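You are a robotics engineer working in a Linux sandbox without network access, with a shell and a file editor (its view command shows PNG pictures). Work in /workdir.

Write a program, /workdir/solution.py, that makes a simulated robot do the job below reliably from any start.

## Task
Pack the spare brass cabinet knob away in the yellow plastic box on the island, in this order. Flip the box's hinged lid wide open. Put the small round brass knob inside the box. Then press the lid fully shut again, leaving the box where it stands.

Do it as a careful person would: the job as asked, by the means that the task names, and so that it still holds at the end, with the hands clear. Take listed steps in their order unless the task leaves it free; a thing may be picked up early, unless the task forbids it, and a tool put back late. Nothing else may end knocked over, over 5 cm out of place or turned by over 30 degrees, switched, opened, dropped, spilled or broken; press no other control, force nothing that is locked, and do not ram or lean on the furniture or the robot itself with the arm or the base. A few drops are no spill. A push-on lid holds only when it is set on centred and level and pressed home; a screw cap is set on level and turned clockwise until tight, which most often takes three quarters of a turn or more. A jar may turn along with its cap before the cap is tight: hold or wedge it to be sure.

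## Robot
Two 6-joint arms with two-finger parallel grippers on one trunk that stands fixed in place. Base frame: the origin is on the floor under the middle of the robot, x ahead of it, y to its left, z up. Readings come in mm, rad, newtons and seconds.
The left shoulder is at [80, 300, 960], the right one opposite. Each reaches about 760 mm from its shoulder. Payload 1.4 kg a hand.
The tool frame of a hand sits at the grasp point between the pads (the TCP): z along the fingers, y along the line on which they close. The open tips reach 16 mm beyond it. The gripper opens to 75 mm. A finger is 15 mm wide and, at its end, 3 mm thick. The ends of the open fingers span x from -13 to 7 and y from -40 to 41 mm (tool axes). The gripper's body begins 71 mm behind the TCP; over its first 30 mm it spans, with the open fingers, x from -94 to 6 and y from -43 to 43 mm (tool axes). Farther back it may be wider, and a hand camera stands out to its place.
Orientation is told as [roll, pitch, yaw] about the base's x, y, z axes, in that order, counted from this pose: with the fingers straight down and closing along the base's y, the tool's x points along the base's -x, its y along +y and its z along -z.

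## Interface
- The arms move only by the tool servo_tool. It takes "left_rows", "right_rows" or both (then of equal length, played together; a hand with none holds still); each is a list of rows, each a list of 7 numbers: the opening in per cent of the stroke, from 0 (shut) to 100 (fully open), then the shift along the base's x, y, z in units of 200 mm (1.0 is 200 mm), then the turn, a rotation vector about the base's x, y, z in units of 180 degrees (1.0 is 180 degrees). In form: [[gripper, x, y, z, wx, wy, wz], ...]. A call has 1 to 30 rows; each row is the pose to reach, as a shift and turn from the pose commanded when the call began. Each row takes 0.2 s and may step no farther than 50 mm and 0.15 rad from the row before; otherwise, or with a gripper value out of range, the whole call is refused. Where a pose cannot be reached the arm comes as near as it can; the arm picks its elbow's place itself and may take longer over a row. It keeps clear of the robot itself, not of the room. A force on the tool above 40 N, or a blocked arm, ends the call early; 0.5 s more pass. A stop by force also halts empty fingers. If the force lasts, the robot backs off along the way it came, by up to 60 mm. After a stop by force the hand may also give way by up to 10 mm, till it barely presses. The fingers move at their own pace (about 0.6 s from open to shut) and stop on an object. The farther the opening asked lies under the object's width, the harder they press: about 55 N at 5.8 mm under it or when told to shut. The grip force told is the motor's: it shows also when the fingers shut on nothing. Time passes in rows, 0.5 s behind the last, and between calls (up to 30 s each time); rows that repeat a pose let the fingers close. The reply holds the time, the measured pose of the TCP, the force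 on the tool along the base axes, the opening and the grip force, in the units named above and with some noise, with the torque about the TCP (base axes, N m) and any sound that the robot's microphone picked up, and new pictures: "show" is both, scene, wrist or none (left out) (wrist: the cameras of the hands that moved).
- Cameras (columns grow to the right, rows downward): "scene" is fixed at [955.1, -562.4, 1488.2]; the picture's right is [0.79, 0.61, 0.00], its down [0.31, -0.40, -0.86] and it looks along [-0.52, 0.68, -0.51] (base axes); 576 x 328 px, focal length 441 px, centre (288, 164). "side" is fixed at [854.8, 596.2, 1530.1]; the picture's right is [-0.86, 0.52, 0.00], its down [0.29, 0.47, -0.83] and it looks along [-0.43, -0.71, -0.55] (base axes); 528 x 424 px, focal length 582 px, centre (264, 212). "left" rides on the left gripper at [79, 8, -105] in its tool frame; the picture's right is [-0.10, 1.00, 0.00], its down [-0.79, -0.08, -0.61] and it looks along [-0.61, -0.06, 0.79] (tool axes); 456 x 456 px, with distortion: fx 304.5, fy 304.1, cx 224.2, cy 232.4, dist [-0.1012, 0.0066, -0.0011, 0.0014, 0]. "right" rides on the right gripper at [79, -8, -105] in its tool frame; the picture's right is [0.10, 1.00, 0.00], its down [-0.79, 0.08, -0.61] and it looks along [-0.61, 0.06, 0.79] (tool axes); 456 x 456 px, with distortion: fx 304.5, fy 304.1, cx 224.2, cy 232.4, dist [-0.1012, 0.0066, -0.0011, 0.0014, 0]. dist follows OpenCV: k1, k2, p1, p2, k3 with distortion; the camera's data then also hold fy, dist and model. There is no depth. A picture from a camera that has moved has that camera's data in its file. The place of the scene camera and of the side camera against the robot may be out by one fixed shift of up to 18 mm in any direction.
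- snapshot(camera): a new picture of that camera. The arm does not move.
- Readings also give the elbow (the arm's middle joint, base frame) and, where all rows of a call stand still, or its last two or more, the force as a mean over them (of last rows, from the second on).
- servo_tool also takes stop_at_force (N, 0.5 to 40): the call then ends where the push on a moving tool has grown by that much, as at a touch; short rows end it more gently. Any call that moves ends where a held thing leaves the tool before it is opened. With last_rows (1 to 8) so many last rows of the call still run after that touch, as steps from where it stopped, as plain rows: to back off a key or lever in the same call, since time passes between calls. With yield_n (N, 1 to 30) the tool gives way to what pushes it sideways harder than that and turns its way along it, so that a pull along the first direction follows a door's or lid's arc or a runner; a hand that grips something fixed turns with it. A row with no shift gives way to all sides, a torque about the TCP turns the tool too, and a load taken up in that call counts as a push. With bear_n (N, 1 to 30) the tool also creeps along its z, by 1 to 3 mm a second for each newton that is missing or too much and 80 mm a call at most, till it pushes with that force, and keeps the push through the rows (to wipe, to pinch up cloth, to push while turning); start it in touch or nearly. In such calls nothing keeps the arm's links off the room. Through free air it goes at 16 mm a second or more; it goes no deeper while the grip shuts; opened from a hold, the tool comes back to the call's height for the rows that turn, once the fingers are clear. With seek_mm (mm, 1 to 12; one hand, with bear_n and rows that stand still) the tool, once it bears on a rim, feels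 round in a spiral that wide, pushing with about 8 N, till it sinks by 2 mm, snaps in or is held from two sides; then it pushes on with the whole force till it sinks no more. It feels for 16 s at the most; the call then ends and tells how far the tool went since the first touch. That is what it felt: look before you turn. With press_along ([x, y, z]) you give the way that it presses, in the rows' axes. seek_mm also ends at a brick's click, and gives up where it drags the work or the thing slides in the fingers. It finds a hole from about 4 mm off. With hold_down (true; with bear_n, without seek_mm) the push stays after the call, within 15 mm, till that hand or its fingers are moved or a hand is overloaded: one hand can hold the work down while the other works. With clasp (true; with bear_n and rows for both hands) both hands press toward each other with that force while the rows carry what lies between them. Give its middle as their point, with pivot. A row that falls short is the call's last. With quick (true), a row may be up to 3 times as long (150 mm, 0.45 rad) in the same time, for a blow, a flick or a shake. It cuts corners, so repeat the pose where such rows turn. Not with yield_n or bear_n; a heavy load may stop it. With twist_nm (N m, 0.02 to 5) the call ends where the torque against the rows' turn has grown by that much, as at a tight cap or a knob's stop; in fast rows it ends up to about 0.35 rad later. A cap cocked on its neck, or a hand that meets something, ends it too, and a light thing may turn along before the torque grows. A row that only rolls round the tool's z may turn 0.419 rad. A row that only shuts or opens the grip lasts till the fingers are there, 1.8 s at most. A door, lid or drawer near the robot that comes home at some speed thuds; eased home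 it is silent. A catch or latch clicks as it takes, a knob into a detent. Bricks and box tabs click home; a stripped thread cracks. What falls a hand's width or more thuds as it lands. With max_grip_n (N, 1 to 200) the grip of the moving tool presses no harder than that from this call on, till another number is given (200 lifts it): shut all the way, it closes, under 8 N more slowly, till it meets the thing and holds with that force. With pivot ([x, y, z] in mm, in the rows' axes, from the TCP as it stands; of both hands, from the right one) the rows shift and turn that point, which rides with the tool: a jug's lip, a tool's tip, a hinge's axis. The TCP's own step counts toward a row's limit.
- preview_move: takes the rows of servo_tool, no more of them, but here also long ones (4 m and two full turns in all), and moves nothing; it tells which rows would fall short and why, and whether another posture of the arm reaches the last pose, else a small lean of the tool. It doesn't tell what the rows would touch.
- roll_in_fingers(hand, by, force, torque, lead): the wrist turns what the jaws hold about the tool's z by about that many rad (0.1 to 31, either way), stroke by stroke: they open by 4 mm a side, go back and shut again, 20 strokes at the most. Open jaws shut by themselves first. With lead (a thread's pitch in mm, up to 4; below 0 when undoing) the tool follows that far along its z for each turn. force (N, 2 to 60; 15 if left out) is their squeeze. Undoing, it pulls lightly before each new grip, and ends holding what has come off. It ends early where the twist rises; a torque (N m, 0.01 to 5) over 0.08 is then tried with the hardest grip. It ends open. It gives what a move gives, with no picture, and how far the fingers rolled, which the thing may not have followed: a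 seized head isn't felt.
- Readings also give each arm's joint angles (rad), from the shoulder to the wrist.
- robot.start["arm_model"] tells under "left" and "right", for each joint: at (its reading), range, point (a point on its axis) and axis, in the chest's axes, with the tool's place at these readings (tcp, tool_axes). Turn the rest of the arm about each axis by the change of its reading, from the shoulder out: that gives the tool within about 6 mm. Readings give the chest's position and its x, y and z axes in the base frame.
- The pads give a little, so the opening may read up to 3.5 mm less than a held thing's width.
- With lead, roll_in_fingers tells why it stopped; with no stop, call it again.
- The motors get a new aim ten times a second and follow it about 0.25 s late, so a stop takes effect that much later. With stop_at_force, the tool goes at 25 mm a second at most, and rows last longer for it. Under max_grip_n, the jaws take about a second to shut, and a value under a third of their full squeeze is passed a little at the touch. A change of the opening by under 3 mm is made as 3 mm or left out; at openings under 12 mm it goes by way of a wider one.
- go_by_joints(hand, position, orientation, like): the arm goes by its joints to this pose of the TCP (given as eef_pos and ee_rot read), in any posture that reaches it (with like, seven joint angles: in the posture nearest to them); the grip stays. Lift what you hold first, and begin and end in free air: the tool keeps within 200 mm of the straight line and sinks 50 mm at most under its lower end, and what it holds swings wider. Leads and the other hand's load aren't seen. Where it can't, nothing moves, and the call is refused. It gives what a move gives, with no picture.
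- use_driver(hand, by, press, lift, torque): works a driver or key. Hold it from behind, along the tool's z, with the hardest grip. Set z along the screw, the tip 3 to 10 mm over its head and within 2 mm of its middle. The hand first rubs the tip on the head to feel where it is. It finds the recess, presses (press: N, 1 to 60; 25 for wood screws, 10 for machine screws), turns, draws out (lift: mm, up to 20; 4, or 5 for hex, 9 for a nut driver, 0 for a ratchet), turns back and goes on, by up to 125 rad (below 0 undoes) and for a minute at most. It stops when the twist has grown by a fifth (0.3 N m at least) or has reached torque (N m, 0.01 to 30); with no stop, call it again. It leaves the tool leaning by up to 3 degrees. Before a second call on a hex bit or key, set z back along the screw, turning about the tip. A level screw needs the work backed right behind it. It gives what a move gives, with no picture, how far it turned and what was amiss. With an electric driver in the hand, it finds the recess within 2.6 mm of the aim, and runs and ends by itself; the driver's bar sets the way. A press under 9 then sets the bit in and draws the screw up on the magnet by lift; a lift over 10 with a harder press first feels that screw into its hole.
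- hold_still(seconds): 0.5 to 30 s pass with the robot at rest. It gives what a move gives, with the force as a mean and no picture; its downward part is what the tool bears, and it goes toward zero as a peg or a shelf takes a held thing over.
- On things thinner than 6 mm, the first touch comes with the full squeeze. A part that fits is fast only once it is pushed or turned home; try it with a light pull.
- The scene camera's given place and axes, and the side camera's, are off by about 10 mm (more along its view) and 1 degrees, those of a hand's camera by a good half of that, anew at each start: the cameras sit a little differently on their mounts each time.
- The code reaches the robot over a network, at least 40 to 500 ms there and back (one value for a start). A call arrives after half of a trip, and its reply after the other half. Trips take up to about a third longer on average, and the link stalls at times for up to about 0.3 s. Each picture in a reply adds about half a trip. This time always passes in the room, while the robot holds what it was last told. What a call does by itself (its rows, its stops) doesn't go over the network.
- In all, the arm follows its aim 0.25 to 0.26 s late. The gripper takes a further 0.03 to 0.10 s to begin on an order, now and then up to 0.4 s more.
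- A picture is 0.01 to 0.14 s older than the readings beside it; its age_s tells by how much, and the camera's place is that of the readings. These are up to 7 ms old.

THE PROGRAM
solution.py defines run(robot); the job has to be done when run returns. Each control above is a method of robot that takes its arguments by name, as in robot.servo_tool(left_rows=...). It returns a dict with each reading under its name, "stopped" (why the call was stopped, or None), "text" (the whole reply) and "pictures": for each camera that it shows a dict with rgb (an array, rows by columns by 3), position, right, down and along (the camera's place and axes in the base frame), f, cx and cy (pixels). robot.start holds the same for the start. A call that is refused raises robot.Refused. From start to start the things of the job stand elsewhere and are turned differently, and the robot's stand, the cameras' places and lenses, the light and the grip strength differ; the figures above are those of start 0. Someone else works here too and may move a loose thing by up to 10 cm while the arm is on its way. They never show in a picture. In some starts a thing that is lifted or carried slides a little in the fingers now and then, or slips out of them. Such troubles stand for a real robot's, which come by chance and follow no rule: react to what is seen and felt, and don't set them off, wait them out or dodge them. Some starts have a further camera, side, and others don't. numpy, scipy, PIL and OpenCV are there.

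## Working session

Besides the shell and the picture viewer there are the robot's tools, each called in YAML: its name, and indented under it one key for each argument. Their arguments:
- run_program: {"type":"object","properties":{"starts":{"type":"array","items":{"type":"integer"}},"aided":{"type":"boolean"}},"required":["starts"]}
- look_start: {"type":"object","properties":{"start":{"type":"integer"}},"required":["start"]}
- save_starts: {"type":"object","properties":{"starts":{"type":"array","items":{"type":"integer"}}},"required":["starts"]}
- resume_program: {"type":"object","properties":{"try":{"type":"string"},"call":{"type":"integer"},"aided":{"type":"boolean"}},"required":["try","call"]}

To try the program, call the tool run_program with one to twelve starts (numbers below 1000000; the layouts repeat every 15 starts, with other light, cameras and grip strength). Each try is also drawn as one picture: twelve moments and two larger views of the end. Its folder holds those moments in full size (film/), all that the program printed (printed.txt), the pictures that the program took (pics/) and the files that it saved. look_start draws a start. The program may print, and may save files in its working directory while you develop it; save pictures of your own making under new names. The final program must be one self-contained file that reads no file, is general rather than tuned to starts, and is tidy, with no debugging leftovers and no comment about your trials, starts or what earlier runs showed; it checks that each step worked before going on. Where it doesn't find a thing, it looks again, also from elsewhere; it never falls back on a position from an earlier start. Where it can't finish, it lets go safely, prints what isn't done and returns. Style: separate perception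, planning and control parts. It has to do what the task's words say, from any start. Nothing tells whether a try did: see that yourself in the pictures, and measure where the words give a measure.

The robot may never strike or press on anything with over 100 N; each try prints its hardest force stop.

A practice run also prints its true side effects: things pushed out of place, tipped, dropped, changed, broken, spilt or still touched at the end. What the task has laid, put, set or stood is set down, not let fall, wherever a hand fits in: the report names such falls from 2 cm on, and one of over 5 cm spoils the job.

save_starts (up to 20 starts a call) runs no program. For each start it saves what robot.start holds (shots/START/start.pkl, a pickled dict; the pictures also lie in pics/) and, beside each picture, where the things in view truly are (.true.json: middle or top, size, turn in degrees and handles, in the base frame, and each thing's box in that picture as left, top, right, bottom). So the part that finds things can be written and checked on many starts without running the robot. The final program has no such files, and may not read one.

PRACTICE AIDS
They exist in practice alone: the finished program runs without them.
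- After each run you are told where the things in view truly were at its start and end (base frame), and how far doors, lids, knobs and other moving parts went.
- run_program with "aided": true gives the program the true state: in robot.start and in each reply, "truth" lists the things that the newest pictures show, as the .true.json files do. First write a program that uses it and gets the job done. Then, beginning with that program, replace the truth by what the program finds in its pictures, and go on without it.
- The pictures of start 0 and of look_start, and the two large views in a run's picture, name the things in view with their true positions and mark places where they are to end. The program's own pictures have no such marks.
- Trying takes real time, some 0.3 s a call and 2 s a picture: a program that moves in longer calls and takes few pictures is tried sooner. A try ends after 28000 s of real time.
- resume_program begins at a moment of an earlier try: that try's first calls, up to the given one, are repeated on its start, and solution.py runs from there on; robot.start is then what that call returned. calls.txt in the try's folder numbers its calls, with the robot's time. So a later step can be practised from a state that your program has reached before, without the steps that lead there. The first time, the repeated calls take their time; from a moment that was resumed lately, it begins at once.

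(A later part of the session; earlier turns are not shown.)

```bash
cd /workdir && cat src/a_per.py src/b_find.py
```

```text
import contextlib
import re

import cv2
import numpy as np
from scipy.ndimage import convolve1d, gaussian_filter, map_coordinates
from scipy.optimize import least_squares
from scipy.spatial.transform import Rotation as Rot


def unit(v):
    return v / np.maximum(np.linalg.norm(v, axis=-1, keepdims=True), 1e-12)


def turn(vector):
    """Rotation matrices of rotation vectors."""
    vector = np.asarray(vector, float)
    return Rot.from_rotvec(vector.reshape(-1, 3)).as_matrix().reshape(vector.shape + (3,))


def rotvec(R):
    return Rot.from_matrix(R).as_rotvec()


def apply(R, v):
    return (R @ np.asarray(v, float)[..., None])[..., 0]


def norm(v):
    return np.linalg.norm(v, axis=-1)


class Pose:
    """A rigid placement, or a stack of them: points map as R @ x + p."""

    def __init__(self, R=np.eye(3), p=(0, 0, 0)):
        self.R, self.p = np.array(R, float), np.array(p, float)

    def __matmul__(self, other):
        if isinstance(other, Pose):
            return Pose(self.R @ other.R, apply(self.R, other.p) + self.p)
        points = np.asarray(other, float)
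        return points @ np.swapaxes(self.R, -1, -2) + (self.p if points.ndim == 1 else self.p[..., None, :])

    def __getitem__(self, index):
        return Pose(self.R[index], self.p[index])

    def inv(self):
        R = np.swapaxes(self.R, -1, -2)
        return Pose(R, -apply(R, self.p))

    def shifted(self, d):
        return Pose(self.R, self.p + d)

    def turned(self, vector, centre):
        R = turn(vector)
        return Pose(R @ self.R, centre + apply(R, self.p - centre))


def holding(R, point, place):
    """The pose with axes R that has one of its own points at a place."""
    return Pose(R, place - apply(R, point))


# Box frame: origin under the middle, x toward the lip, y along the hinge, z up.
HALF_DEPTH, HALF_LENGTH, CORNER, SEAM_Z, FLOOR = 69.0, 105.0, 25.3, 44.6, 3.0
HINGE = np.array([-71.0, 0.0, 44.0])
AJAR, WIDE = np.radians([2.6, 105])  # the lid resting on its catch, and at its stop
BASE_PROFILE = [(0, 12), (2, 6.7), (6, 5.1), (43.5, 0)]
LID_PROFILE = [(45.5, 0), (68, 2.6), (70.8, 5), (72.6, 8), (74, 12), (75.1, 18)]


def ring(z, inset, n=9):
    r = max(CORNER - 0.15 * inset, 2)
    t = np.linspace(0, np.pi / 2, n)
    return np.vstack([np.c_[sx * (HALF_DEPTH - inset - r) + r * np.cos(t + k * np.pi / 2),
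                            sy * (HALF_LENGTH - inset - r) + r * np.sin(t + k * np.pi / 2), np.full(n, z)]
                      for k, (sx, sy) in enumerate([(1, 1), (-1, 1), (-1, -1), (1, -1)])])


def resample(loop, step):
    """Evenly spaced points on a closed polygon, and the polygon's direction at each."""
    loop = np.vstack([loop, loop[:1]])
    s = np.r_[0, np.cumsum(np.linalg.norm(np.diff(loop, axis=0), axis=1))]
    t = np.arange(0, s[-1], step)
    k = np.searchsorted(s, t, side="right") - 1
    d = unit(loop[k + 1] - loop[k])
    return loop[k] + d * (t - s[k])[:, None], d


BASE = np.vstack([ring(*level) for level in BASE_PROFILE])
LID = np.vstack([ring(*level) for level in LID_PROFILE])
SEAM, SEAM_DIR = resample(ring(SEAM_Z, 0, 13), 3.5)


def lid_pose(angle):
    R = turn([0, -angle, 0])
    return Pose(R, HINGE - R @ HINGE)


class Picture:
    """A picture with its lens, its place and the colour maps that the finders use."""

    def __init__(self, data):
        self.rgb = np.asarray(data["rgb"])
        axes = np.array([data["right"], data["down"], data["along"]], float).T
        self.place = Pose(Rot.from_matrix(axes).as_matrix(), data["position"])
        self.f = np.array([data["f"], data.get("fy", data["f"])], float)
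        self.centre = np.array([data["cx"], data["cy"]], float) - 0.5
        self.dist = np.array(data.get("dist", np.zeros(5)), float)
        self.size = np.array(self.rgb.shape[1::-1])
        self.colour = cv2.GaussianBlur(self.rgb.astype(np.float32), (0, 0), 0.6)
        r, g, b = np.moveaxis(cv2.GaussianBlur(self.colour, (0, 0), 0.6) + 6, -1, 0)
        self.yellow = (g - b - 1.5 * np.maximum(r - g, 0) - 2 * np.maximum(g - r, 0)) / np.maximum(r, g)
        self.chroma = np.stack([np.log(r / g), np.log(b / g), np.log(g)], -1)
        self.light = np.log(self.colour[..., :2].mean(-1) + 8)
        self.hidden = np.zeros(self.rgb.shape[:2], np.uint8)

    def pixels(self, points):
        """Pixels of points given in the camera's frame."""
        u = np.clip(points[..., :2] / np.maximum(points[..., 2:], 5), -20, 20)
        k1, k2, p1, p2 = self.dist[:4]
        x, y = u[..., 0], u[..., 1]
        r2 = np.minimum(x * x + y * y, 2.5)
        d = np.stack([2 * p1 * x * y + p2 * (r2 + 2 * x * x), p1 * (r2 + 2 * y * y) + 2 * p2 * x * y], -1)
        return (u * (1 + k1 * r2 + k2 * r2 * r2)[..., None] + d) * self.f + self.centre

    def rays(self, pixels):
        """Directions, with unit depth in the camera's frame, of pixels."""
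        pixels = np.asarray(pixels, float)
        u = np.concatenate([(pixels - self.centre) / self.f, np.ones(pixels.shape[:-1] + (1,))], -1)
        for _ in range(6):
            u[..., :2] += (pixels - self.pixels(u * 100)) / self.f
        return u

    def sample(self, image, pixels):
        """Values of a map at pixels; NaN outside the picture and behind the gripper."""
        if image.ndim == 3:
            return np.stack([self.sample(image[..., k], pixels) for k in range(image.shape[2])], -1)
        at = [pixels[..., 1], pixels[..., 0]]
        values = map_coordinates(image, at, order=1, cval=np.nan)
        return np.where(map_coordinates(self.hidden, at, order=0) > 0, np.nan, values)

    def fill(self, *outlines):
        mask = np.zeros(self.rgb.shape[:2], np.uint8)
        for outline in outlines:
            cv2.fillPoly(mask, [np.round(outline).astype(np.int32)], 1)
        return mask

    def hide(self, centres, radii):
        """Marks the pixels behind these balls (base frame) as hidden."""
        X = self.place.inv() @ centres
        for x, pixel, r in zip(X, self.pixels(X), radii):
            if x[2] > max(r, 0.4 * norm(x)):
                cv2.circle(self.hidden, tuple(int(v) for v in pixel), int(self.f[0] * r / x[2]), 1, -1)


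def grow(mask, px):
    kernel = cv2.getStructuringElement(cv2.MORPH_ELLIPSE, (2 * abs(int(px)) + 1,) * 2)
    return (cv2.dilate if px > 0 else cv2.erode)(mask.astype(np.uint8), kernel) > 0


def likeness(pic, inside, outside):
    """For each pixel, the chance that its colour is one of those inside rather than outside."""
    shape = (32, 32, 8)
    cell = (pic.chroma - [-0.3, -2.4, 2.0]) / [1.0, 2.8, 3.7] * shape
    cell = np.clip(cell, 0, np.array(shape) - 1)
    index = np.ravel_multi_index(np.moveaxis(np.round(cell).astype(int), -1, 0), shape)
    a, b = (gaussian_filter(np.bincount(index[m], minlength=np.prod(shape)).reshape(shape) / max(m.sum(), 1), 0.9)
            for m in (inside, outside))
    return map_coordinates((a + 1e-7) / (a + b + 3e-7), np.moveaxis(cell, -1, 0), order=1)


def outline(pic, seen, body, spacing=4):
    """Points and directions, in the body's frame, along the outline of a convex body."""
    X = seen @ body
    body, X = body[X[:, 2] > 8], X[X[:, 2] > 8]
    if len(X) < 4:
        return np.zeros((0, 3)), np.zeros((0, 3))
    hull = cv2.convexHull((1000 * X[:, :2] / X[:, 2:]).astype(np.float32), returnPoints=False)[:, 0]
    return resample(body[hull], spacing * max(np.median(X[:, 2]), 80) / pic.f[0])


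def search_lines(pic, X, D, reach, zoom=1.0):
    """Pixel lines across the edges through points X with directions D (camera frame); zoom spreads their samples."""
    p = pic.pixels(X)
    t = unit(pic.pixels(X + 0.5 * D) - p)
    normal = np.c_[t[:, 1], -t[:, 0]] * np.reshape(zoom, (-1, 1))
    steps = np.arange(-reach - 4, reach + 4.01, 0.5)
    return p[:, None] + normal[:, None] * steps[None, :, None], normal


def find_borders(pic, chance, X, D, reach):
    """Where the box's colour ends on each search line, which lines have such a place, and which could show one."""
    lines, normal = search_lines(pic, X, D, reach)
    c = pic.sample(chance, lines)
    total = np.pad(np.cumsum(np.nan_to_num(c, nan=0.5), 1), ((0, 0), (1, 0)))
    step = (total[:, 8:-9] - total[:, :-17] - total[:, 17:] + total[:, 9:-8]) / 8
    at = (step - 0.2 * np.abs(np.linspace(-1, 1, step.shape[1]))).argmax(1)
    row = np.arange(len(X))
    near = pic.sample(pic.colour, lines[row[:, None], at[:, None] + np.arange(17)])
    inner, outer = near[:, 1:4].mean(1), near[:, -4:-1].mean(1)
    d = (inner - outer)[:, None]
    share = np.clip(((near[:, 2:-2] - outer[:, None]) * d).sum(2) / ((d * d).sum(2) + 1e-6), 0, 1)
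    found = lines[row, at + 8] + normal * (0.5 * share.sum(1) - 3.25)[:, None]
    visible = np.isfinite(c[:, c.shape[1] // 2])
    glare = (pic.sample(pic.colour[..., 2], lines[:, c.shape[1] // 2 - 8]) > 170) & (reach < 8)
    return found, (step[row, at] > 0.5) & np.isfinite(found).all(1) & ~glare, visible & ~glare


def find_dark_line(pic, chance, X, D, reach, width):
    """Where a dark line on the box, thin (0) or this wide, crosses each search line."""
    zoom = np.maximum(width * pic.f[0] / np.maximum(X[:, 2], 60) / 3, 1)
    lines, normal = search_lines(pic, X, D, int(reach / zoom.mean()) + 1 if width else reach, zoom)
    light, c = pic.sample(pic.light, lines), pic.sample(chance, lines)
    light = convolve1d(light, np.ones(7) / 7) if width else light
    depth = np.minimum(light[:, 2:-14], light[:, 14:-2]) - light[:, 8:-8]
    depth = np.nan_to_num(depth * (np.minimum(c[:, :-16], c[:, 16:]) > 0.4))
    at = (depth * (1 - 0.4 * np.abs(np.linspace(-1, 1, depth.shape[1])))).argmax(1)
    row = np.arange(len(X))
    a, b, c = (light[row, at + k] for k in (7, 8, 9))
    found = lines[row, at + 8] + normal * np.clip(0.25 * (a - c) / np.maximum(a + c - 2 * b, 1e-6), -0.5, 0.5)[:, None]
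    return found, (depth[row, at] > 0.05) & np.isfinite(found).all(1)


class Fit:
    """The box as a picture shows it. count points of its edges match the picture, which is the share support of them."""

    def __init__(self, pic, pose, angle, count, support):
        self.pic, self.pose, self.angle, self.count, self.support = pic, pose, angle, count, support


def box_edges(pic, seen, angle, reach):
    """Matches the box's outline and seam with the picture: model points, directions, on-lid flags and rays."""
    shut = abs(angle) < 0.01
    parts = [(Pose(), np.vstack([BASE, LID]))] if shut else [(Pose(), BASE), (lid_pose(angle), LID)]
    rims = [outline(pic, seen @ place, body) for place, body in parts]
    masks = [pic.fill(pic.pixels(seen @ place @ rim[0])) if len(rim[0]) else pic.fill() for (place, _), rim in zip(parts, rims)]
    whole, free = np.maximum.reduce(masks), pic.hidden == 0
    inside = grow(whole, -min(reach, 6) - 1) & (pic.yellow > (0.1 if reach > 6 else 0.0)) & free
    outside = grow(whole, reach + 40) & ~grow(whole, min(reach, 8) + 1) & (pic.yellow < 0.16) & free
    if inside.sum() < 30:
        return None
    chance = likeness(pic, inside, outside)
    matches, tried = [], 0
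    for k, ((place, _), (P, D)) in enumerate(zip(parts, rims)):
        if not shut and len(P):
            keep = pic.sample(grow(masks[1 - k], 3 + (angle > 1) * 7 * pic.f[0] / norm(seen.p)).astype(float), pic.pixels(seen @ place @ P)) == 0
            P, D = P[keep], D[keep]
        if len(P):
            found, good, visible = find_borders(pic, chance, seen @ place @ P, D @ (seen @ place).R.T, reach)
            matches.append((P[good], D[good], np.full(good.sum(), k == 1), found[good]))
            tried += visible.sum()
    if angle < 0.1 and norm(seen.p) / pic.f[0] < 1.5:
        seam = lid_pose(angle / 2) @ SEAM
        facing = -(unit(seen @ seam) * (np.cross(SEAM_DIR, [0, 0, 1]) @ seen.R.T)).sum(1) > 0.25
        facing &= (np.abs(seam[:, 1]) > 40) & (shut | (seam[:, 0] > 40))
        if facing.any():
            P, D = seam[facing], SEAM_DIR[facing]
            found, good = find_dark_line(pic, chance, seen @ P, D @ seen.R.T, reach, 140 * angle)
            matches.append((P[good], D[good], np.zeros(good.sum(), bool), found[good]))
            tried += good.sum()
    if not matches:
        return None
    P, D, on_lid, found = (np.concatenate(part) for part in zip(*matches))
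    return P, D, on_lid, pic.rays(found), tried


def fit_box(pic, guess, angle=0.0, shift=15.0, tilt=0.05, yaw=0.1, swing=0.0, reaches=(30, 18, 10, 6, 4, 3)):
    """Refines the box's pose (and, with swing, the lid's angle). shift, tilt, yaw, swing: how unsure the guess is."""
    sigma = np.array([shift, shift, shift, tilt, tilt, yaw, max(swing, 1e-6)])
    x, start, fit = np.zeros(7), pic.place.inv() @ guess, None

    def seen(x):
        return start @ Pose(turn(x[3:6]), x[:3])

    def misses(x):
        lid = lid_pose(angle + x[6])
        X = seen(x) @ np.where(on_lid[:, None], lid @ P, P)
        plane = np.cross(X, np.where(on_lid[:, None], D @ lid.R.T, D) @ seen(x).R.T)
        return pic.f[0] * (plane * rays).sum(1) / np.linalg.norm(plane[:, :2], axis=1)

    for reach in reaches:
        edges = box_edges(pic, seen(x), angle + x[6], reach)
        if edges is None or len(edges[0]) < 12:
            return None
        P, D, on_lid, rays, tried = edges
        for scale in np.array([1, 0.6, 0.4, 0.25, 0.2]) * reach:
            r = misses(x)
            J = np.stack([(misses(x + 1e-3 * d) - r) / 1e-3 for d in np.diag(sigma)], 1)
            w = 0.5 / (1 + (r / scale) ** 2) ** 2 / max(scale, 0.8) ** 2
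            H = J.T @ (J * w[:, None]) + np.eye(7)
            x -= sigma * np.linalg.solve(H, J.T @ (w * r) + x / sigma)
        count = int((np.abs(misses(x)) < 1.2).sum())
        fit = Fit(pic, pic.place @ seen(x), angle + x[6], count, count / max(tried, 1))
    return fit


# Tool frame: the outline of a finger as (x, distance from its pad, z).
FINGER_EDGE = np.array([(6.5, 21.9, -45), (6.5, 9, -14.3), (6.5, 3, 16), (6.5, 1.1, 16), (-6.2, 0.1, 16), (-48, 1.9, -35)])


def mount(side):
    """The hand camera's nominal place in the tool frame; side is +1 on the left hand, -1 on the right."""
    axes = np.array([[-0.097 * side, 0.995, 0], [-0.787, -0.077 * side, -0.612], [-0.609, -0.059 * side, 0.791]])
    return Pose(Rot.from_matrix(axes.T).as_matrix(), [79, 7.7 * side, -105])


def finger_edges(width):
    """Points and directions along the outlines of both fingers, in the tool frame."""
    P, D = resample(FINGER_EDGE, 1.0)
    n = int(np.linalg.norm(np.diff(FINGER_EDGE, axis=0), axis=1).sum())
    P, D = P[:n] + [0, width / 2, 0], D[:n]
    return np.vstack([P, P * [1, -1, 1]]), np.vstack([D, D * [1, -1, 1]])


def find_mount(pics, side, width):
    """The camera's true place in the tool frame, from the outline of the fingers in its pictures."""
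    pic, (P, D), nominal = pics[0], finger_edges(width), mount(side)
    gx, gy = (np.concatenate([cv2.Sobel(np.log(p.colour + 12), cv2.CV_32F, *d) / 8 for p in pics], -1) for d in ((1, 0), (0, 1)))
    X, D = nominal.inv() @ P, D @ nominal.R
    normal = search_lines(pic, X, D, 0)[1]
    sector = np.round(np.arctan2(normal[:, 1], normal[:, 0]) % np.pi / (np.pi / 12)).astype(int) % 12
    edge = np.stack([np.minimum(np.abs(gx * np.cos(a) + gy * np.sin(a)), 0.2).mean(-1) for a in np.arange(12) * np.pi / 12])

    def strength(maps, x):
        px = pic.pixels(X[None] + x[:, None, :3] + np.cross(x[:, None, 3:] / 300, X[None]))
        return map_coordinates(maps, [np.broadcast_to(sector, px.shape[:2]), px[..., 1], px[..., 0]], order=1).mean(1)

    best = np.zeros(6)
    for span, n, blur in ((18, 25, 1.5), (2.4, 9, 0.7), (0.6, 7, 0.5)):
        grid = np.stack(np.meshgrid(*[np.linspace(-span, span, n)] * 3), -1).reshape(-1, 3)
        maps = gaussian_filter(edge, (0, blur, blur))
        for trial in (np.c_[grid, 0 * grid], np.linspace(-8, 8, 33)[:, None] * np.eye(6)[5]):
            best = (best + trial)[strength(maps, best + trial).argmax()]
    return nominal @ Pose(turn(best[3:] / 300), best[:3]).inv(), strength(edge, best[None])[0] / edge.mean()


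def gripper_mask(pic, camera, width):
    """The part of a hand camera's picture that its own gripper covers."""
    finger = FINGER_EDGE[:-1].tolist() + [(-48, 0, -35), (-94, 0, -62), (6.5, 0, -75), (6.5, 26, -75), (6.5, 26, -52)]
    finger = np.array(finger) + [0, width / 2, 0]
    mask = pic.fill(*(pic.pixels(camera.inv() @ (finger * [1, s, 1])) for s in (1, -1)))
    mask[int(pic.pixels(camera.inv() @ np.array([6.5, 0, -58]))[1]) - 15:] = 1
    return grow(mask, 4).astype(np.uint8)


TABLE_Z = 890.0
AREA = (330, 800), (-560, 560)  # where on the island the things of the job are looked for
SHUT_GAP = 1.35  # a seam that looks wider than this belongs to a lid that is ajar
HALF_TURN = Pose(turn([0, 0, np.pi]))


def on_level(pic, pixels, z):
    """Where the rays through pixels meet a level plane."""
    d = pic.rays(pixels) @ pic.place.R.T
    return pic.place.p + d * ((z - pic.place.p[2]) / np.minimum(d[..., 2], -1e-3))[..., None]


def standing(x, y, yaw):
    return Pose(turn([0, 0, yaw]), [x, y, TABLE_Z])


def levelled(box, z=TABLE_Z):
    return standing(*box.p[:2], np.arctan2(box.R[1, 0], box.R[0, 0])).shifted([0, 0, z - TABLE_Z])


def box_mask(pic, box, angle=0.0):
    """The pixels that the box covers."""
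    seen = pic.place.inv() @ box
    bodies = [seen @ BASE, seen @ lid_pose(angle) @ LID]
    return pic.fill(*(cv2.convexHull(pic.pixels(X[X[:, 2] > 8]).astype(np.float32))[:, 0] for X in bodies if X[:, 2].max() > 20)) > 0


def yellow_patches(pic):
    """Yellow patches on the island that are large enough to be the box: their masks and rough places."""
    for level in (0.2, 0.13, 0.07):
        yellow = grow(grow((pic.yellow > level) & (pic.hidden == 0), -1), 2)
        _, labels, stats, centres = cv2.connectedComponentsWithStats(yellow.astype(np.uint8))
        for k in 1 + np.argsort(-stats[1:, cv2.CC_STAT_AREA])[:6]:
            middle = on_level(pic, centres[k], TABLE_Z + 42)
            size = stats[k, cv2.CC_STAT_AREA] * (norm(middle - pic.place.p) / pic.f[0]) ** 2
            if 6000 < size < 90000 and all(low < v < high for v, (low, high) in zip(middle, AREA)):
                yield labels == k, middle


def best_fit(fits):
    return max((fit for fit in fits if fit and fit.support > 0.45), key=lambda fit: fit.count * fit.support ** 2, default=None)


def search_box(pic, angle=0.0):
    """Finds the box anywhere on the island by its colour and outline. When it is shut, front and back may be swapped."""
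    fits = []
    for patch, middle in yellow_patches(pic):
        def overlap(x):
            mask = box_mask(pic, standing(*x), angle) & (pic.hidden == 0)
            return (mask & patch).sum() / (mask | patch).sum()

        moves = np.vstack([np.zeros(3), np.eye(3), -np.eye(3)]) * [1, 1, 0.012]
        guesses = [np.r_[middle[:2], yaw] for yaw in np.radians(np.arange(0, 360 if angle > 0.3 else 180, 15))]
        for size, kept in ((40, 4), (40, 4), (25, 3), (25, 2), (15, 2), (10, 1), (6, 1), (3, 1)):
            guesses = [max(x + size * moves, key=overlap) for x in sorted(guesses, key=overlap)[-kept:]]
        if overlap(guesses[0]) > 0.5:
            near = dict() if norm(middle - pic.place.p) < 500 else dict(tilt=0.015, reaches=(10, 6, 4, 3, 3))
            fit = fit_box(pic, standing(*guesses[0]), angle, **near)
            if fit and fit.support > 0.55:
                fits.append(fit)
                if fit.support > 0.8:
                    break
    return best_fit(fits)


def patch_on(pic, body, x, ys, zs):
    """The logarithm of the colours on an upright patch of a body, rows by z and columns by y."""
    y, z = np.meshgrid(ys, zs)
    return np.log(pic.sample(pic.colour, pic.pixels(pic.place.inv() @ body @ np.stack([x + 0 * y, y, z], -1))) + 8)


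def facing(pic, box, side):
    """How squarely a camera sees the box's front (side 1) or back (side -1), and how many pixels a millimetre there spans."""
    eye = box.inv() @ pic.place.p - [side * HALF_DEPTH, 0, 35]
    return side * unit(eye)[0], pic.f[0] / norm(eye)


def front_vote(pic, box):
    """Above zero if the pose has the box's front right, below if it is swapped: only the front has a catch plate."""
    side = np.sign((box.inv() @ pic.place.p)[0])
    square, scale = facing(pic, box, side)
    line = patch_on(pic, box, side * HALF_DEPTH, np.arange(-42, 43), np.arange(25, 35)).mean(0)
    edges = np.array([line[k - 8:k - 1].mean(0) - line[k + 2:k + 9].mean(0) for k in range(12, 73)])
    if square < 0.25 or np.isnan(edges).any():
        return 0.0
    contrast = max(norm(edges[k] - edges[k + 50]) - norm(edges[k] + edges[k + 50]) / 2 for k in range(11)) / 2
    return side * min(square * scale, 1.0) * np.clip((contrast - 0.14) / 0.07, -1, 1)


def gap_width(pic, box):
    """The width of the dark gap between lid and base beside the lip, or None where it can't be seen well."""
    square, scale = facing(pic, box, 1)
    light = np.exp(patch_on(pic, box, HALF_DEPTH, np.r_[-78:-44, 45:79], np.arange(35, 60, 0.5))[..., :2].mean(-1))
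    light = light[:, np.isfinite(light).all(0)]
    if square < 0.25 or square * scale < 0.4 or light.shape[1] < 15:
        return None
    closed = cv2.morphologyEx(light, cv2.MORPH_CLOSE, np.ones((21, 1), np.uint8))
    return float(np.median(np.maximum(0.95 - light / closed, 0).sum(0)) * 0.5)


# The knob's outline as (height, radius), standing on its head.
KNOB_PROFILE = [(0, 11), (1.5, 14.8), (4, 16), (6, 15.8), (26, 8.5)]
KNOB = np.array([(r * np.cos(a), r * np.sin(a), z) for z, r in KNOB_PROFILE for a in np.arange(32) * np.pi / 16])


def brass_on_island(pic, box, angle):
    """How much yellower than wood each pixel beside the box is."""
    margin = 4 * pic.f[0] / norm(box.p - pic.place.p) + 1
    return np.where(grow(box_mask(pic, box, angle), margin), np.nan, -(pic.chroma[..., 1] + 1.3 * pic.chroma[..., 0]))


def brass_in_box(pic, box):
    """How much redder or paler than the plastic each pixel inside the open box is."""
    opening = (pic.fill(pic.pixels(pic.place.inv() @ box @ ring(SEAM_Z, 2.5))) > 0) & (pic.hidden == 0)
    red, blue, _ = np.moveaxis(pic.chroma - (np.median(pic.chroma[opening], 0) if opening.any() else 0), -1, 0)
    return np.where(opening, 2.5 * np.maximum(red, 0) + np.clip(0.6 * blue - 0.15, 0, 0.4), np.nan)


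def search_knob(pic, brass, level):
    """The likeliest places of the knob on a level surface, with their strength, best first."""
    xs, ys = (np.arange(low, high, 2.0) for low, high in AREA)
    places = np.stack(np.meshgrid(xs, ys, [level + 9], indexing="ij"), -1)[:, :, 0]
    X = pic.place.inv() @ places
    plan = pic.sample(brass, pic.pixels(X))
    seen = (np.isfinite(plan) & (X[..., 2] > 50)).astype(np.float32)
    plan = (np.nan_to_num(plan) * seen).astype(np.float32)

    def mean(kernel, least):
        share = cv2.filter2D(seen, -1, kernel / kernel.sum())
        return np.where(share > least, cv2.filter2D(plan, -1, kernel / kernel.sum()) / np.maximum(share, 0.01), np.nan)

    u, v = np.meshgrid(*[np.arange(-44, 45, 2.0)] * 2)
    r, sector = np.hypot(u, v), np.round(np.arctan2(v, u) / (np.pi / 4)) % 8
    around = np.sort(np.nan_to_num([mean(1.0 * ((r > 28) & (r < 44) & (sector == k)), 0.4) for k in range(8)], nan=-9), 0)
    strength = np.nan_to_num(mean(1.0 * (r < 13), 0.6) - around[-2]) * (around[-3] > -9)
    peaks = np.argwhere((strength == cv2.dilate(strength, np.ones((31, 31)))) & (strength > 0.05))
    return sorted(((strength[i, j], places[i, j] - [0, 0, 9]) for i, j in peaks), key=lambda peak: -peak[0])


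def knob_extents(pic, brass, place):
    """Directions in the picture, how far the brass patch at a place extends in each, and the knob's radius in pixels."""
    X = pic.place.inv() @ (place + [0, 0, 10])
    centre, radius = pic.pixels(X), 16 * pic.f[0] / max(X[2], 60)
    v, u = np.indices(brass.shape)
    off, brass = np.hypot(u - centre[0], v - centre[1]) / radius, np.where(pic.hidden > 0, np.nan, brass)
    near, around = (off < 0.8) & np.isfinite(brass), (off > 1.8) & (off < 3) & np.isfinite(brass)
    if near.sum() < 30 or around.sum() < 30:
        return None
    ground, metal = np.median(brass[around]), np.percentile(brass[near], 70)
    mask = grow(grow((np.nan_to_num(brass, nan=-9) > ground + min(0.45 * (metal - ground), 0.2)) & (off < 2.2), -1), 1)
    count, labels = cv2.connectedComponents(grow(mask, 2).astype(np.uint8))
    if metal < ground + 0.15 or count < 2:
        return None
    pixels = np.argwhere(mask & (labels == 1 + np.bincount(labels[near], minlength=count)[1:].argmax()))[:, ::-1]
    directions = turn(np.arange(32)[:, None] * [0, 0, np.pi / 16])[:, :2, 0]
    extents = pixels @ directions.T
    free = np.isfinite(pic.sample(brass, pixels[extents.argmax(0)] + 3 * directions))
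    return (directions[free], extents.max(0)[free] + 0.5, radius) if free.sum() >= 12 else None


def fit_knob(pic, brass, place):
    """The knob's place from its outline in a close picture; None if it isn't there. A lying knob counts as a lower one."""
    outline_seen = knob_extents(pic, brass, place)
    if outline_seen is None:
        return None
    directions, extents, radius = outline_seen

    def fit(pose, penalty):
        def moved(x):
            return Pose(turn(x[3:]) @ pose.R, pose.p + x[:3])

        def misses(x):
            model = (pic.pixels(pic.place.inv() @ moved(x) @ KNOB) @ directions.T).max(0)
            return np.r_[(model - extents) * 16 / radius, x / [60, 60, 6, 0.05, 0.05, 0.5]]

        result = least_squares(misses, np.zeros(6), loss="soft_l1", x_scale=[1, 1, 1, 0.03, 0.03, 0.03], max_nfev=25)
        return result.cost / len(extents) + penalty, moved(result.x)

    fits = [fit(Pose(p=place), 0)]
    if fits[0][0] > 0.2:
        fits += [fit(Pose(turn([np.pi, 0, 0]), place + [0, 0, 26]), 0.15)]
        fits += [fit(holding(turn([0, 0, a]) @ turn([0, 1.95, 0]), [0, 0, 9], place + [0, 0, 13]), 0.15) for a in np.arange(6) * np.pi / 3]
    cost, pose = min(fits, key=lambda pair: pair[0])
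    VERBOSE and log('  knob fit', fits[0][0], cost, pose.p, pose.R[2, 2], len(extents))
    if cost < 0.8:
        return np.r_[(pose @ [0, 0, 7])[:2], (pose @ KNOB)[:, 2].min() - 5 * (abs(pose.R[2, 2]) < 0.8)]


def knob_on_island(pic, box, angle, near=None, ruled_out=()):
    """The knob's place beside the box, or None. It is sought first near a given place."""
    brass = brass_on_island(pic, box, angle)
    peaks = search_knob(pic, brass, TABLE_Z if near is None else near[2])
    log('  peaks', [(round(float(a), 2), p) for a, p in peaks[:2]]) if near is None else None
    if norm(pic.place.p - box.p) > 650:
        places = [place for strength, place in peaks if strength > 0.25]
        return next((place for place in places if all(norm(place - wrong) > 5 for wrong in ruled_out)), None)
    places = [place for strength, place in peaks[:4] if strength > 0.2]
    for place in places if near is None else sorted(places, key=lambda place: norm(place - near)) + [near]:
        found = fit_knob(pic, brass, place)
        if found is not None:
            return found


def knob_in_box(pic, box):
    """The knob's place on the open box's floor, in the box frame, or None."""
    brass = brass_in_box(pic, box)
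    for strength, place in search_knob(pic, brass, box.p[2] + FLOOR)[:1]:
        found = fit_knob(pic, brass, place)
        log('  inside', strength, box.inv() @ place, found if found is None else box.inv() @ found)
        if strength > 0.19:
            place = box.inv() @ (place if found is None or norm(found - place) > 30 else found)
            return np.clip(place, [-46, -82, FLOOR - 5], [46, 82, FLOOR])


def find_edge(pic):
    """The x of the island's front edge, where its reddish top begins; None if it isn't seen."""
    xs = np.arange(250.0, 560, 2)
    places = np.stack(np.meshgrid(xs, np.arange(-500, 500, 5), [TABLE_Z], indexing="ij"), -1)[:, :, 0]
    X = pic.place.inv() @ places
    red = np.where(X[..., 2] > 50, pic.sample(pic.chroma[..., 0] - 0.5 * pic.chroma[..., 1], pic.pixels(X)), np.nan)
    steps = np.stack([red[k:k + 8].mean(0) - red[k - 8:k].mean(0) for k in range(8, len(xs) - 8)])
    strength = np.nansum(np.minimum(steps, 0.2), 1) / (np.isfinite(steps).sum(1) + 10)
    return xs[8 + strength.argmax()] if strength.max() > 0.08 else None


def fit_lid(pic, box):
    """Fits the box where it was, with its lid down or wide open, whichever the picture shows."""
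    return best_fit([fit_box(pic, box), fit_box(pic, box, WIDE, swing=0.1)])


def locate_box(pic, last):
    """Finds the box, with its lid down or wide open: about where it was last seen, or else anywhere."""
    if last is None:
        return search_box(pic)
    fit = fit_lid(pic, last)
    return fit if fit and fit.support > 0.78 else best_fit([fit, search_box(pic), search_box(pic, WIDE)])
```

```bash
cd /workdir && ls runs/054_start27 runs/054_start27/pics | head -80; cat runs/054_start27/calls.txt | head -80; cat dev/mm.py; cat dev/lib.py
```

```text
runs/054_start27:
calls.txt
film
film.png
log.txt
pics
printed.txt
solution.py

runs/054_start27/pics:
000_left.json
000_left.png
000_right.json
000_right.png
000_scene.json
000_scene.png
000_side.json
000_side.png
002_left.json
002_left.png
003_right.json
003_right.png
004_scene.json
004_scene.png
006_right.json
006_right.png
009_scene.json
009_scene.png
011_right.json
011_right.png
014_right.json
014_right.png
018_scene.json
018_scene.png
020_right.json
020_right.png
023_right.json
023_right.png
027_left.json
027_left.png
036_right.json
036_right.png
044_right.json
044_right.png
051_right.json
051_right.png
058_right.json
058_right.png
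066_right.json
066_right.png
073_right.json
073_right.png
081_right.json
081_right.png
088_right.json
088_right.png
095_right.json
095_right.png
102_right.json
102_right.png
107_right.json
107_right.png
119_scene.json
119_scene.png
121_right.json
121_right.png
125_scene.json
125_scene.png
127_right.json
127_right.png
131_scene.json
131_scene.png
133_right.json
133_right.png
137_scene.json
137_scene.png
139_right.json
139_right.png
143_scene.json
143_scene.png
1 2.1 s servo_tool
2 2.4 s snapshot
3 3.5 s snapshot
4 4.7 s snapshot
5 7.8 s servo_tool
6 8.1 s snapshot
7 11.4 s servo_tool
8 11.7 s snapshot
9 14.1 s servo_tool
10 14.4 s snapshot
11 19.5 s servo_tool
12 19.8 s snapshot
13 22.4 s servo_tool
14 26.4 s servo_tool
15 26.6 s snapshot
16 29.9 s servo_tool
17 30.2 s snapshot
18 37.9 s servo_tool
19 38.1 s snapshot
20 43.1 s servo_tool
21 47.0 s servo_tool
22 47.3 s snapshot
23 50.1 s servo_tool
24 51.7 s servo_tool
25 53.2 s servo_tool
26 54.6 s servo_tool
27 57.9 s servo_tool
28 62.4 s servo_tool
29 62.7 s snapshot
30 66.0 s servo_tool
31 67.4 s servo_tool
32 68.8 s servo_tool
33 70.2 s servo_tool
34 71.7 s servo_tool
35 72.0 s snapshot
36 73.8 s servo_tool
37 75.2 s servo_tool
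38 76.6 s servo_tool
39 78.0 s servo_tool
40 80.0 s servo_tool
41 80.2 s snapshot
42 82.1 s servo_tool
43 83.5 s servo_tool
44 84.9 s servo_tool
45 86.4 s servo_tool
46 88.2 s servo_tool
47 88.6 s snapshot
48 90.4 s servo_tool
49 91.9 s servo_tool
50 93.4 s servo_tool
51 94.8 s servo_tool
52 96.6 s servo_tool
53 96.9 s snapshot
54 98.8 s servo_tool
55 100.3 s servo_tool
56 101.7 s servo_tool
57 103.1 s servo_tool
58 104.9 s servo_tool
59 105.2 s snapshot
60 107.0 s servo_tool
61 108.5 s servo_tool
62 109.9 s servo_tool
63 111.3 s servo_tool
64 113.2 s servo_tool
65 113.5 s snapshot
66 115.4 s servo_tool
67 116.9 s servo_tool
68 118.3 s servo_tool
69 119.7 s servo_tool
70 121.5 s servo_tool
71 121.8 s snapshot
72 123.9 s servo_tool
73 125.3 s servo_tool
74 126.9 s servo_tool
75 128.3 s servo_tool
76 130.2 s servo_tool
77 130.5 s snapshot
78 132.4 s servo_tool
79 133.9 s servo_tool
80 135.3 s servo_tool
import sys,cv2,numpy as np,glob
# mm.py run cols size name...
run,c,S=sys.argv[1],int(sys.argv[2]),int(sys.argv[3]);ims=[]
for n in sys.argv[4:]:
    f=sorted(glob.glob(f'/workdir/runs/{run}/{n}*.png') if '/' in n else glob.glob(f'/workdir/runs/{run}/pics/{n}*.png'))[0]
    im=cv2.imread(f);k=S/max(im.shape[:2]);im=cv2.resize(im,None,fx=k,fy=k,interpolation=cv2.INTER_AREA if k<1 else cv2.INTER_CUBIC)
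    t=np.zeros((S,S,3),np.uint8);t[:im.shape[0],:im.shape[1]]=im[:S,:S];cv2.putText(t,f.split('/')[-1][:-4],(2,12),0,0.45,(255,0,255),1);ims.append(t)
while len(ims)%c: ims.append(0*ims[0])
cv2.imwrite('/workdir/dev/m.png',np.vstack([np.hstack(ims[i:i+c]) for i in range(0,len(ims),c)]))
import pickle,json,glob,time,sys
for f in sorted(glob.glob('/workdir/src/[a-d]_*.py')): exec(open(f).read())
np.set_printoptions(suppress=True,precision=2,linewidth=200)
def load(s):
    d=pickle.load(open(f'/workdir/shots/{s}/start.pkl','rb'));T={}
    for f in glob.glob(f'/workdir/shots/{s}/pics/*.true.json'):
        for t in json.load(open(f))['things']: T[t['name']]=t
    b=T['lunch box'];return d,Pose(turn([0,0,np.radians(b['yaw']-90)]),b['centre'][:2]+[890.]),T
def rpic(f):
    d=json.load(open(f[:-4]+'.json'));d['rgb']=cv2.imread(f)[...,::-1];return Picture(d)
def rmount(run,name):
    f=sorted(glob.glob(f'{run}/pics/*_{name}.png'))[1];return find_mount([rpic(f)],1 if name=='left' else -1,75)[0]
def log(*a,**k): print(*[round(float(x),2) if isinstance(x,(float,np.floating)) else x for x in a])
def hpic(run,name,width):
    n=name.split('_')[1];M=rmount(run,n);pic=rpic(f'{run}/pics/{name}.png')
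    pic.place=pic.place@mount(1 if n=='left' else -1).inv()@M;pic.hidden=gripper_mask(pic,M,width);return pic
VERBOSE=1
```

```bash
cd /workdir && python dev/mm.py 054_start27 4 400 023 027 036 044 051 058 066 073 081 102 107 121 && ls runs/054_start27/film
```

```text
00_0s.png
01_12s.png
02_38s.png
03_58s.png
04_84s.png
05_100s.png
06_127s.png
07_153s.png
08_179s.png
09_204s.png
10_230s.png
11_243s.png
```

View /workdir/dev/m.png

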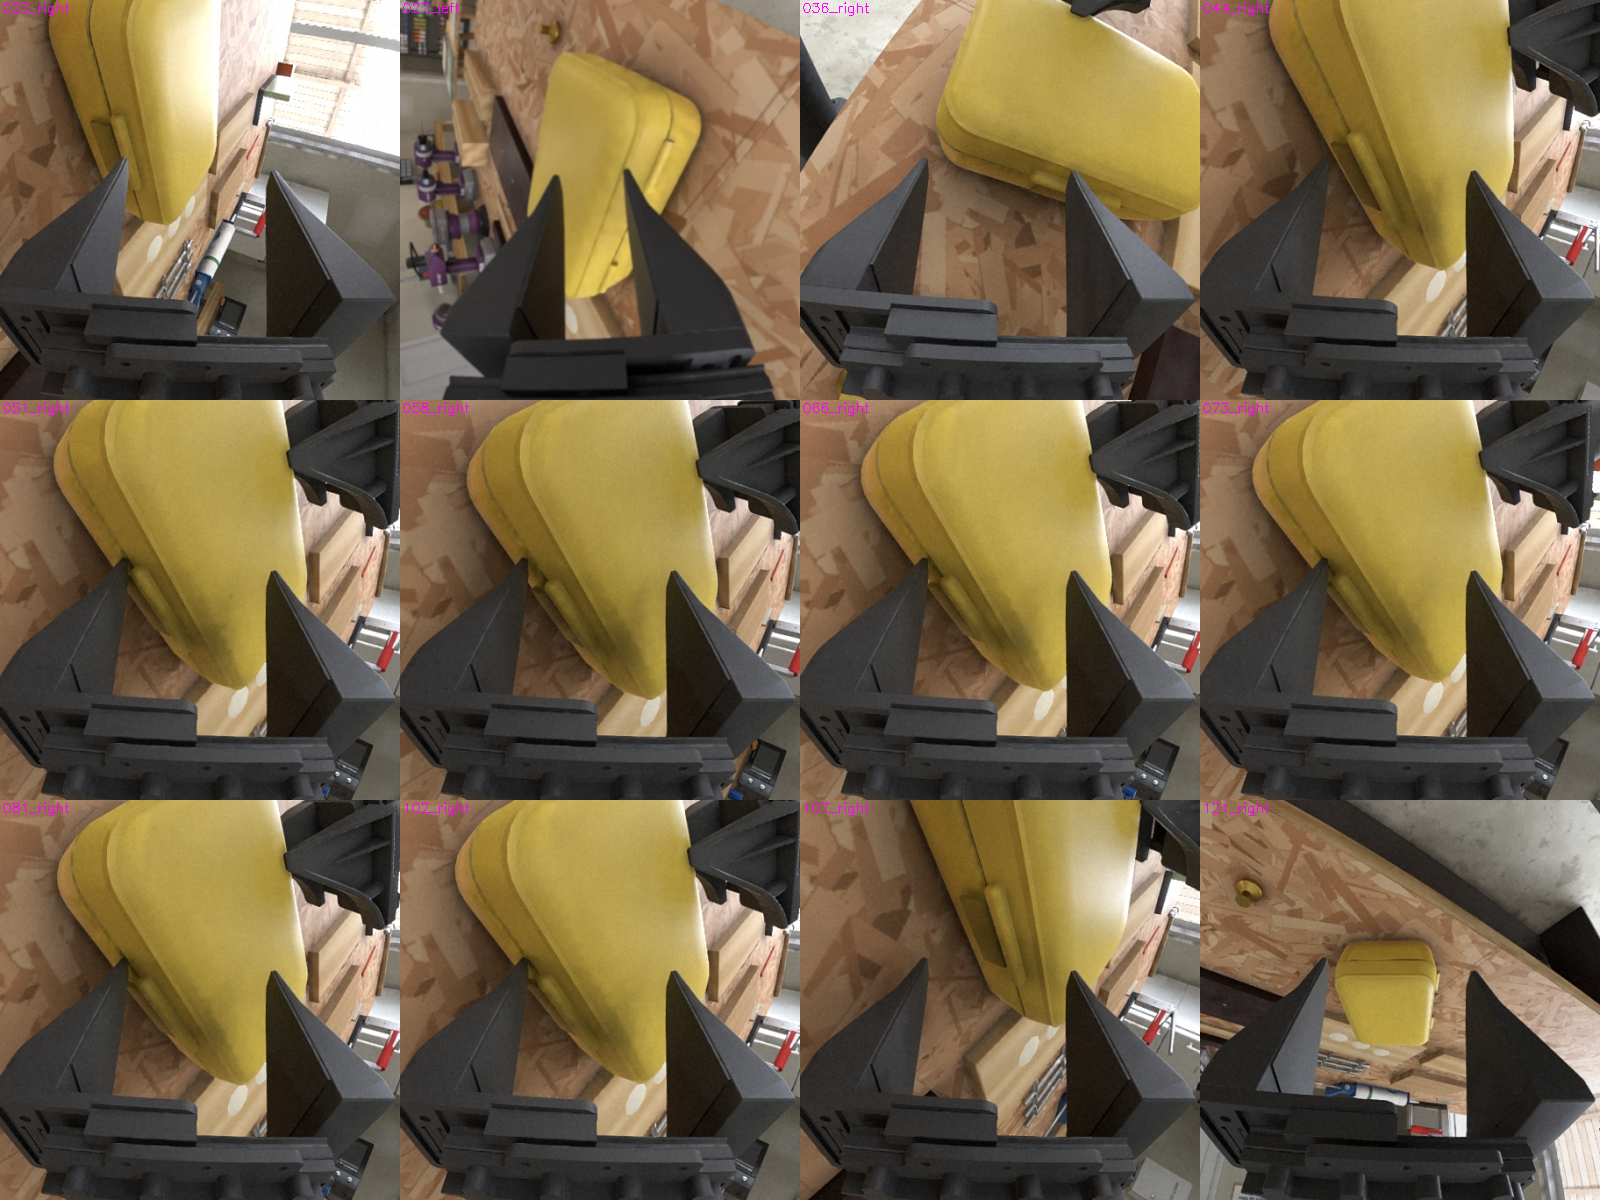

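View /workdir/runs/054_start27/film.png

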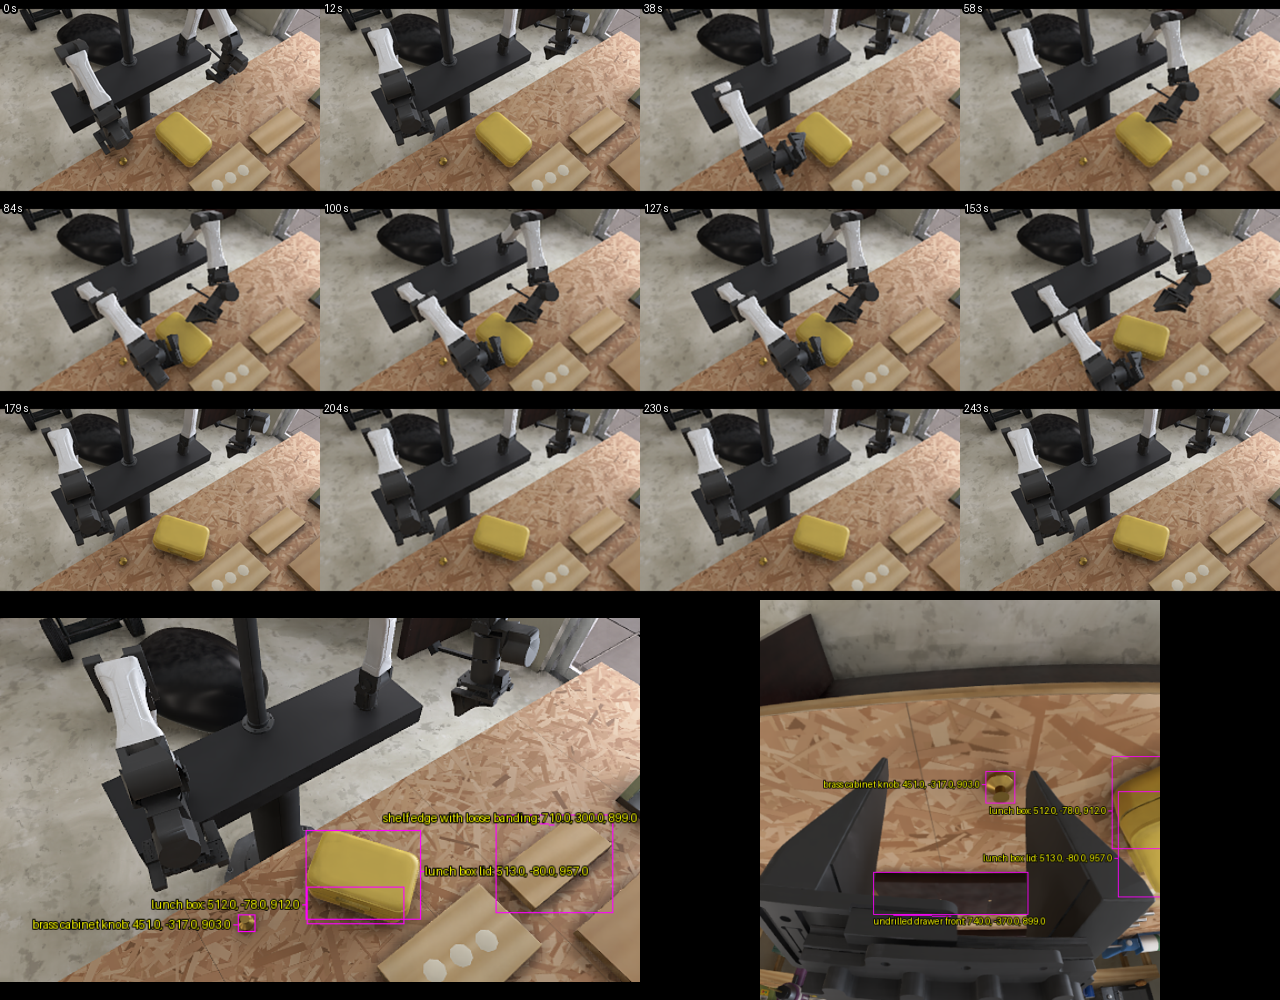

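```bash
cd /workdir && cat dev/ed.py; sed -n 60,125p runs/054_start26/calls.txt | tr '\n' ';'; ls runs/054_start26/pics/*.png | xargs -n1 basename | tr '\n' ' ' | cut -c1-900; ls runs/054_start26/film
```

```text
class F:
    def __init__(s,f): s.f='/workdir/src/'+f;s.s=open(s.f).read()
    def sub(s,a,b):
        assert a in s.s,a
        s.s=s.s.replace(a,b,1);s.save();return s
    def cut(s,a,b,new):
        i=s.s.index(a);j=s.s.index(b,i+1) if b else len(s.s)
        s.s=s.s[:i]+new+s.s[j:];s.save();return s
    def save(s): open(s.f,'w').write(s.s)
60 130.4 s snapshot;61 135.7 s servo_tool;62 137.8 s servo_tool;63 138.3 s snapshot;64 145.2 s servo_tool;65 145.7 s snapshot;66 153.4 s servo_tool;67 154.6 s servo_tool;68 155.1 s snapshot;69 161.0 s servo_tool;70 161.5 s snapshot;71 164.3 s servo_tool;72 165.9 s servo_tool;73 167.5 s servo_tool;74 169.1 s servo_tool;75 169.5 s snapshot;76 172.9 s servo_tool;77 177.6 s servo_tool;78 178.1 s snapshot;79 181.7 s servo_tool;80 182.3 s snapshot;81 185.4 s servo_tool;82 185.9 s snapshot;83 193.5 s servo_tool;84 194.0 s snapshot;85 201.2 s servo_tool;86 201.7 s snapshot;87 204.8 s servo_tool;88 205.3 s snapshot;89 207.9 s servo_tool;90 209.5 s servo_tool;91 210.0 s snapshot;92 212.2 s servo_tool;93 212.7 s snapshot;94 215.2 s servo_tool;95 217.4 s servo_tool;96 225.2 s servo_tool;97 229.0 s servo_tool;98 231.6 s servo_tool;99 236.5 s servo_tool;100 237.6 s go_by_joints;101 238.2 s snapshot;102 241.8 s servo_tool;103 242.3 s snapshot;104 246.1 s servo_tool;105 246.6 s snapshot;106 248.0 s snapshot;107 255.9 s servo_tool;108 256.4 s snapshot;109 264.2 s servo_tool;110 268.9 s servo_tool;111 269.4 s snapshot;112 275.7 s servo_tool;113 277.6 s servo_tool;114 278.1 s snapshot;115 281.8 s servo_tool;116 282.3 s snapshot;117 285.7 s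 servo_tool;118 286.3 s snapshot;119 291.1 s servo_tool;120 293.0 s servo_tool;121 293.5 s snapshot;122 296.6 s servo_tool;123 297.1 s snapshot;124 300.6 s servo_tool;125 301.1 s snapshot;000_left.png 000_right.png 000_scene.png 000_side.png 002_left.png 003_right.png 004_scene.png 006_right.png 009_scene.png 011_right.png 014_right.png 024_left.png 029_left.png 037_left.png 044_left.png 052_left.png 058_left.png 063_left.png 069_left.png 076_left.png 080_right.png 083_right.png 087_right.png 089_right.png 095_right.png 099_scene.png 101_right.png 103_right.png 106_right.png 108_right.png 111_right.png 114_right.png 116_right.png 126_scene.png 128_right.png 130_scene.png 131_side.png 133_right.png 137_left.png 140_right.png 143_right.png 145_right.png 149_left.png 151_left.png 153_left.png 157_scene.png 159_right.png 161_scene.png 162_side.png 164_right.png 168_left.png 171_right.png 173_right.png 175_right.png 179_left.png 181_left.png 183_left.png 186_scene.png 188_right.png 190_scene.png 191_side.png 194_right.png 199_left.png 202_right.png 204_right.png 207_right.png 
00_0s.png
01_37s.png
02_76s.png
03_106s.png
04_162s.png
05_229s.png
06_309s.png
07_386s.png
08_489s.png
09_532s.png
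10_593s.png
11_662s.png
```

```bash
cd /workdir && python dev/mm.py 054_start26 4 400 083 087 089 095 106 108 111 114 116 film/04 film/05 128
```

```text
(no output)
```

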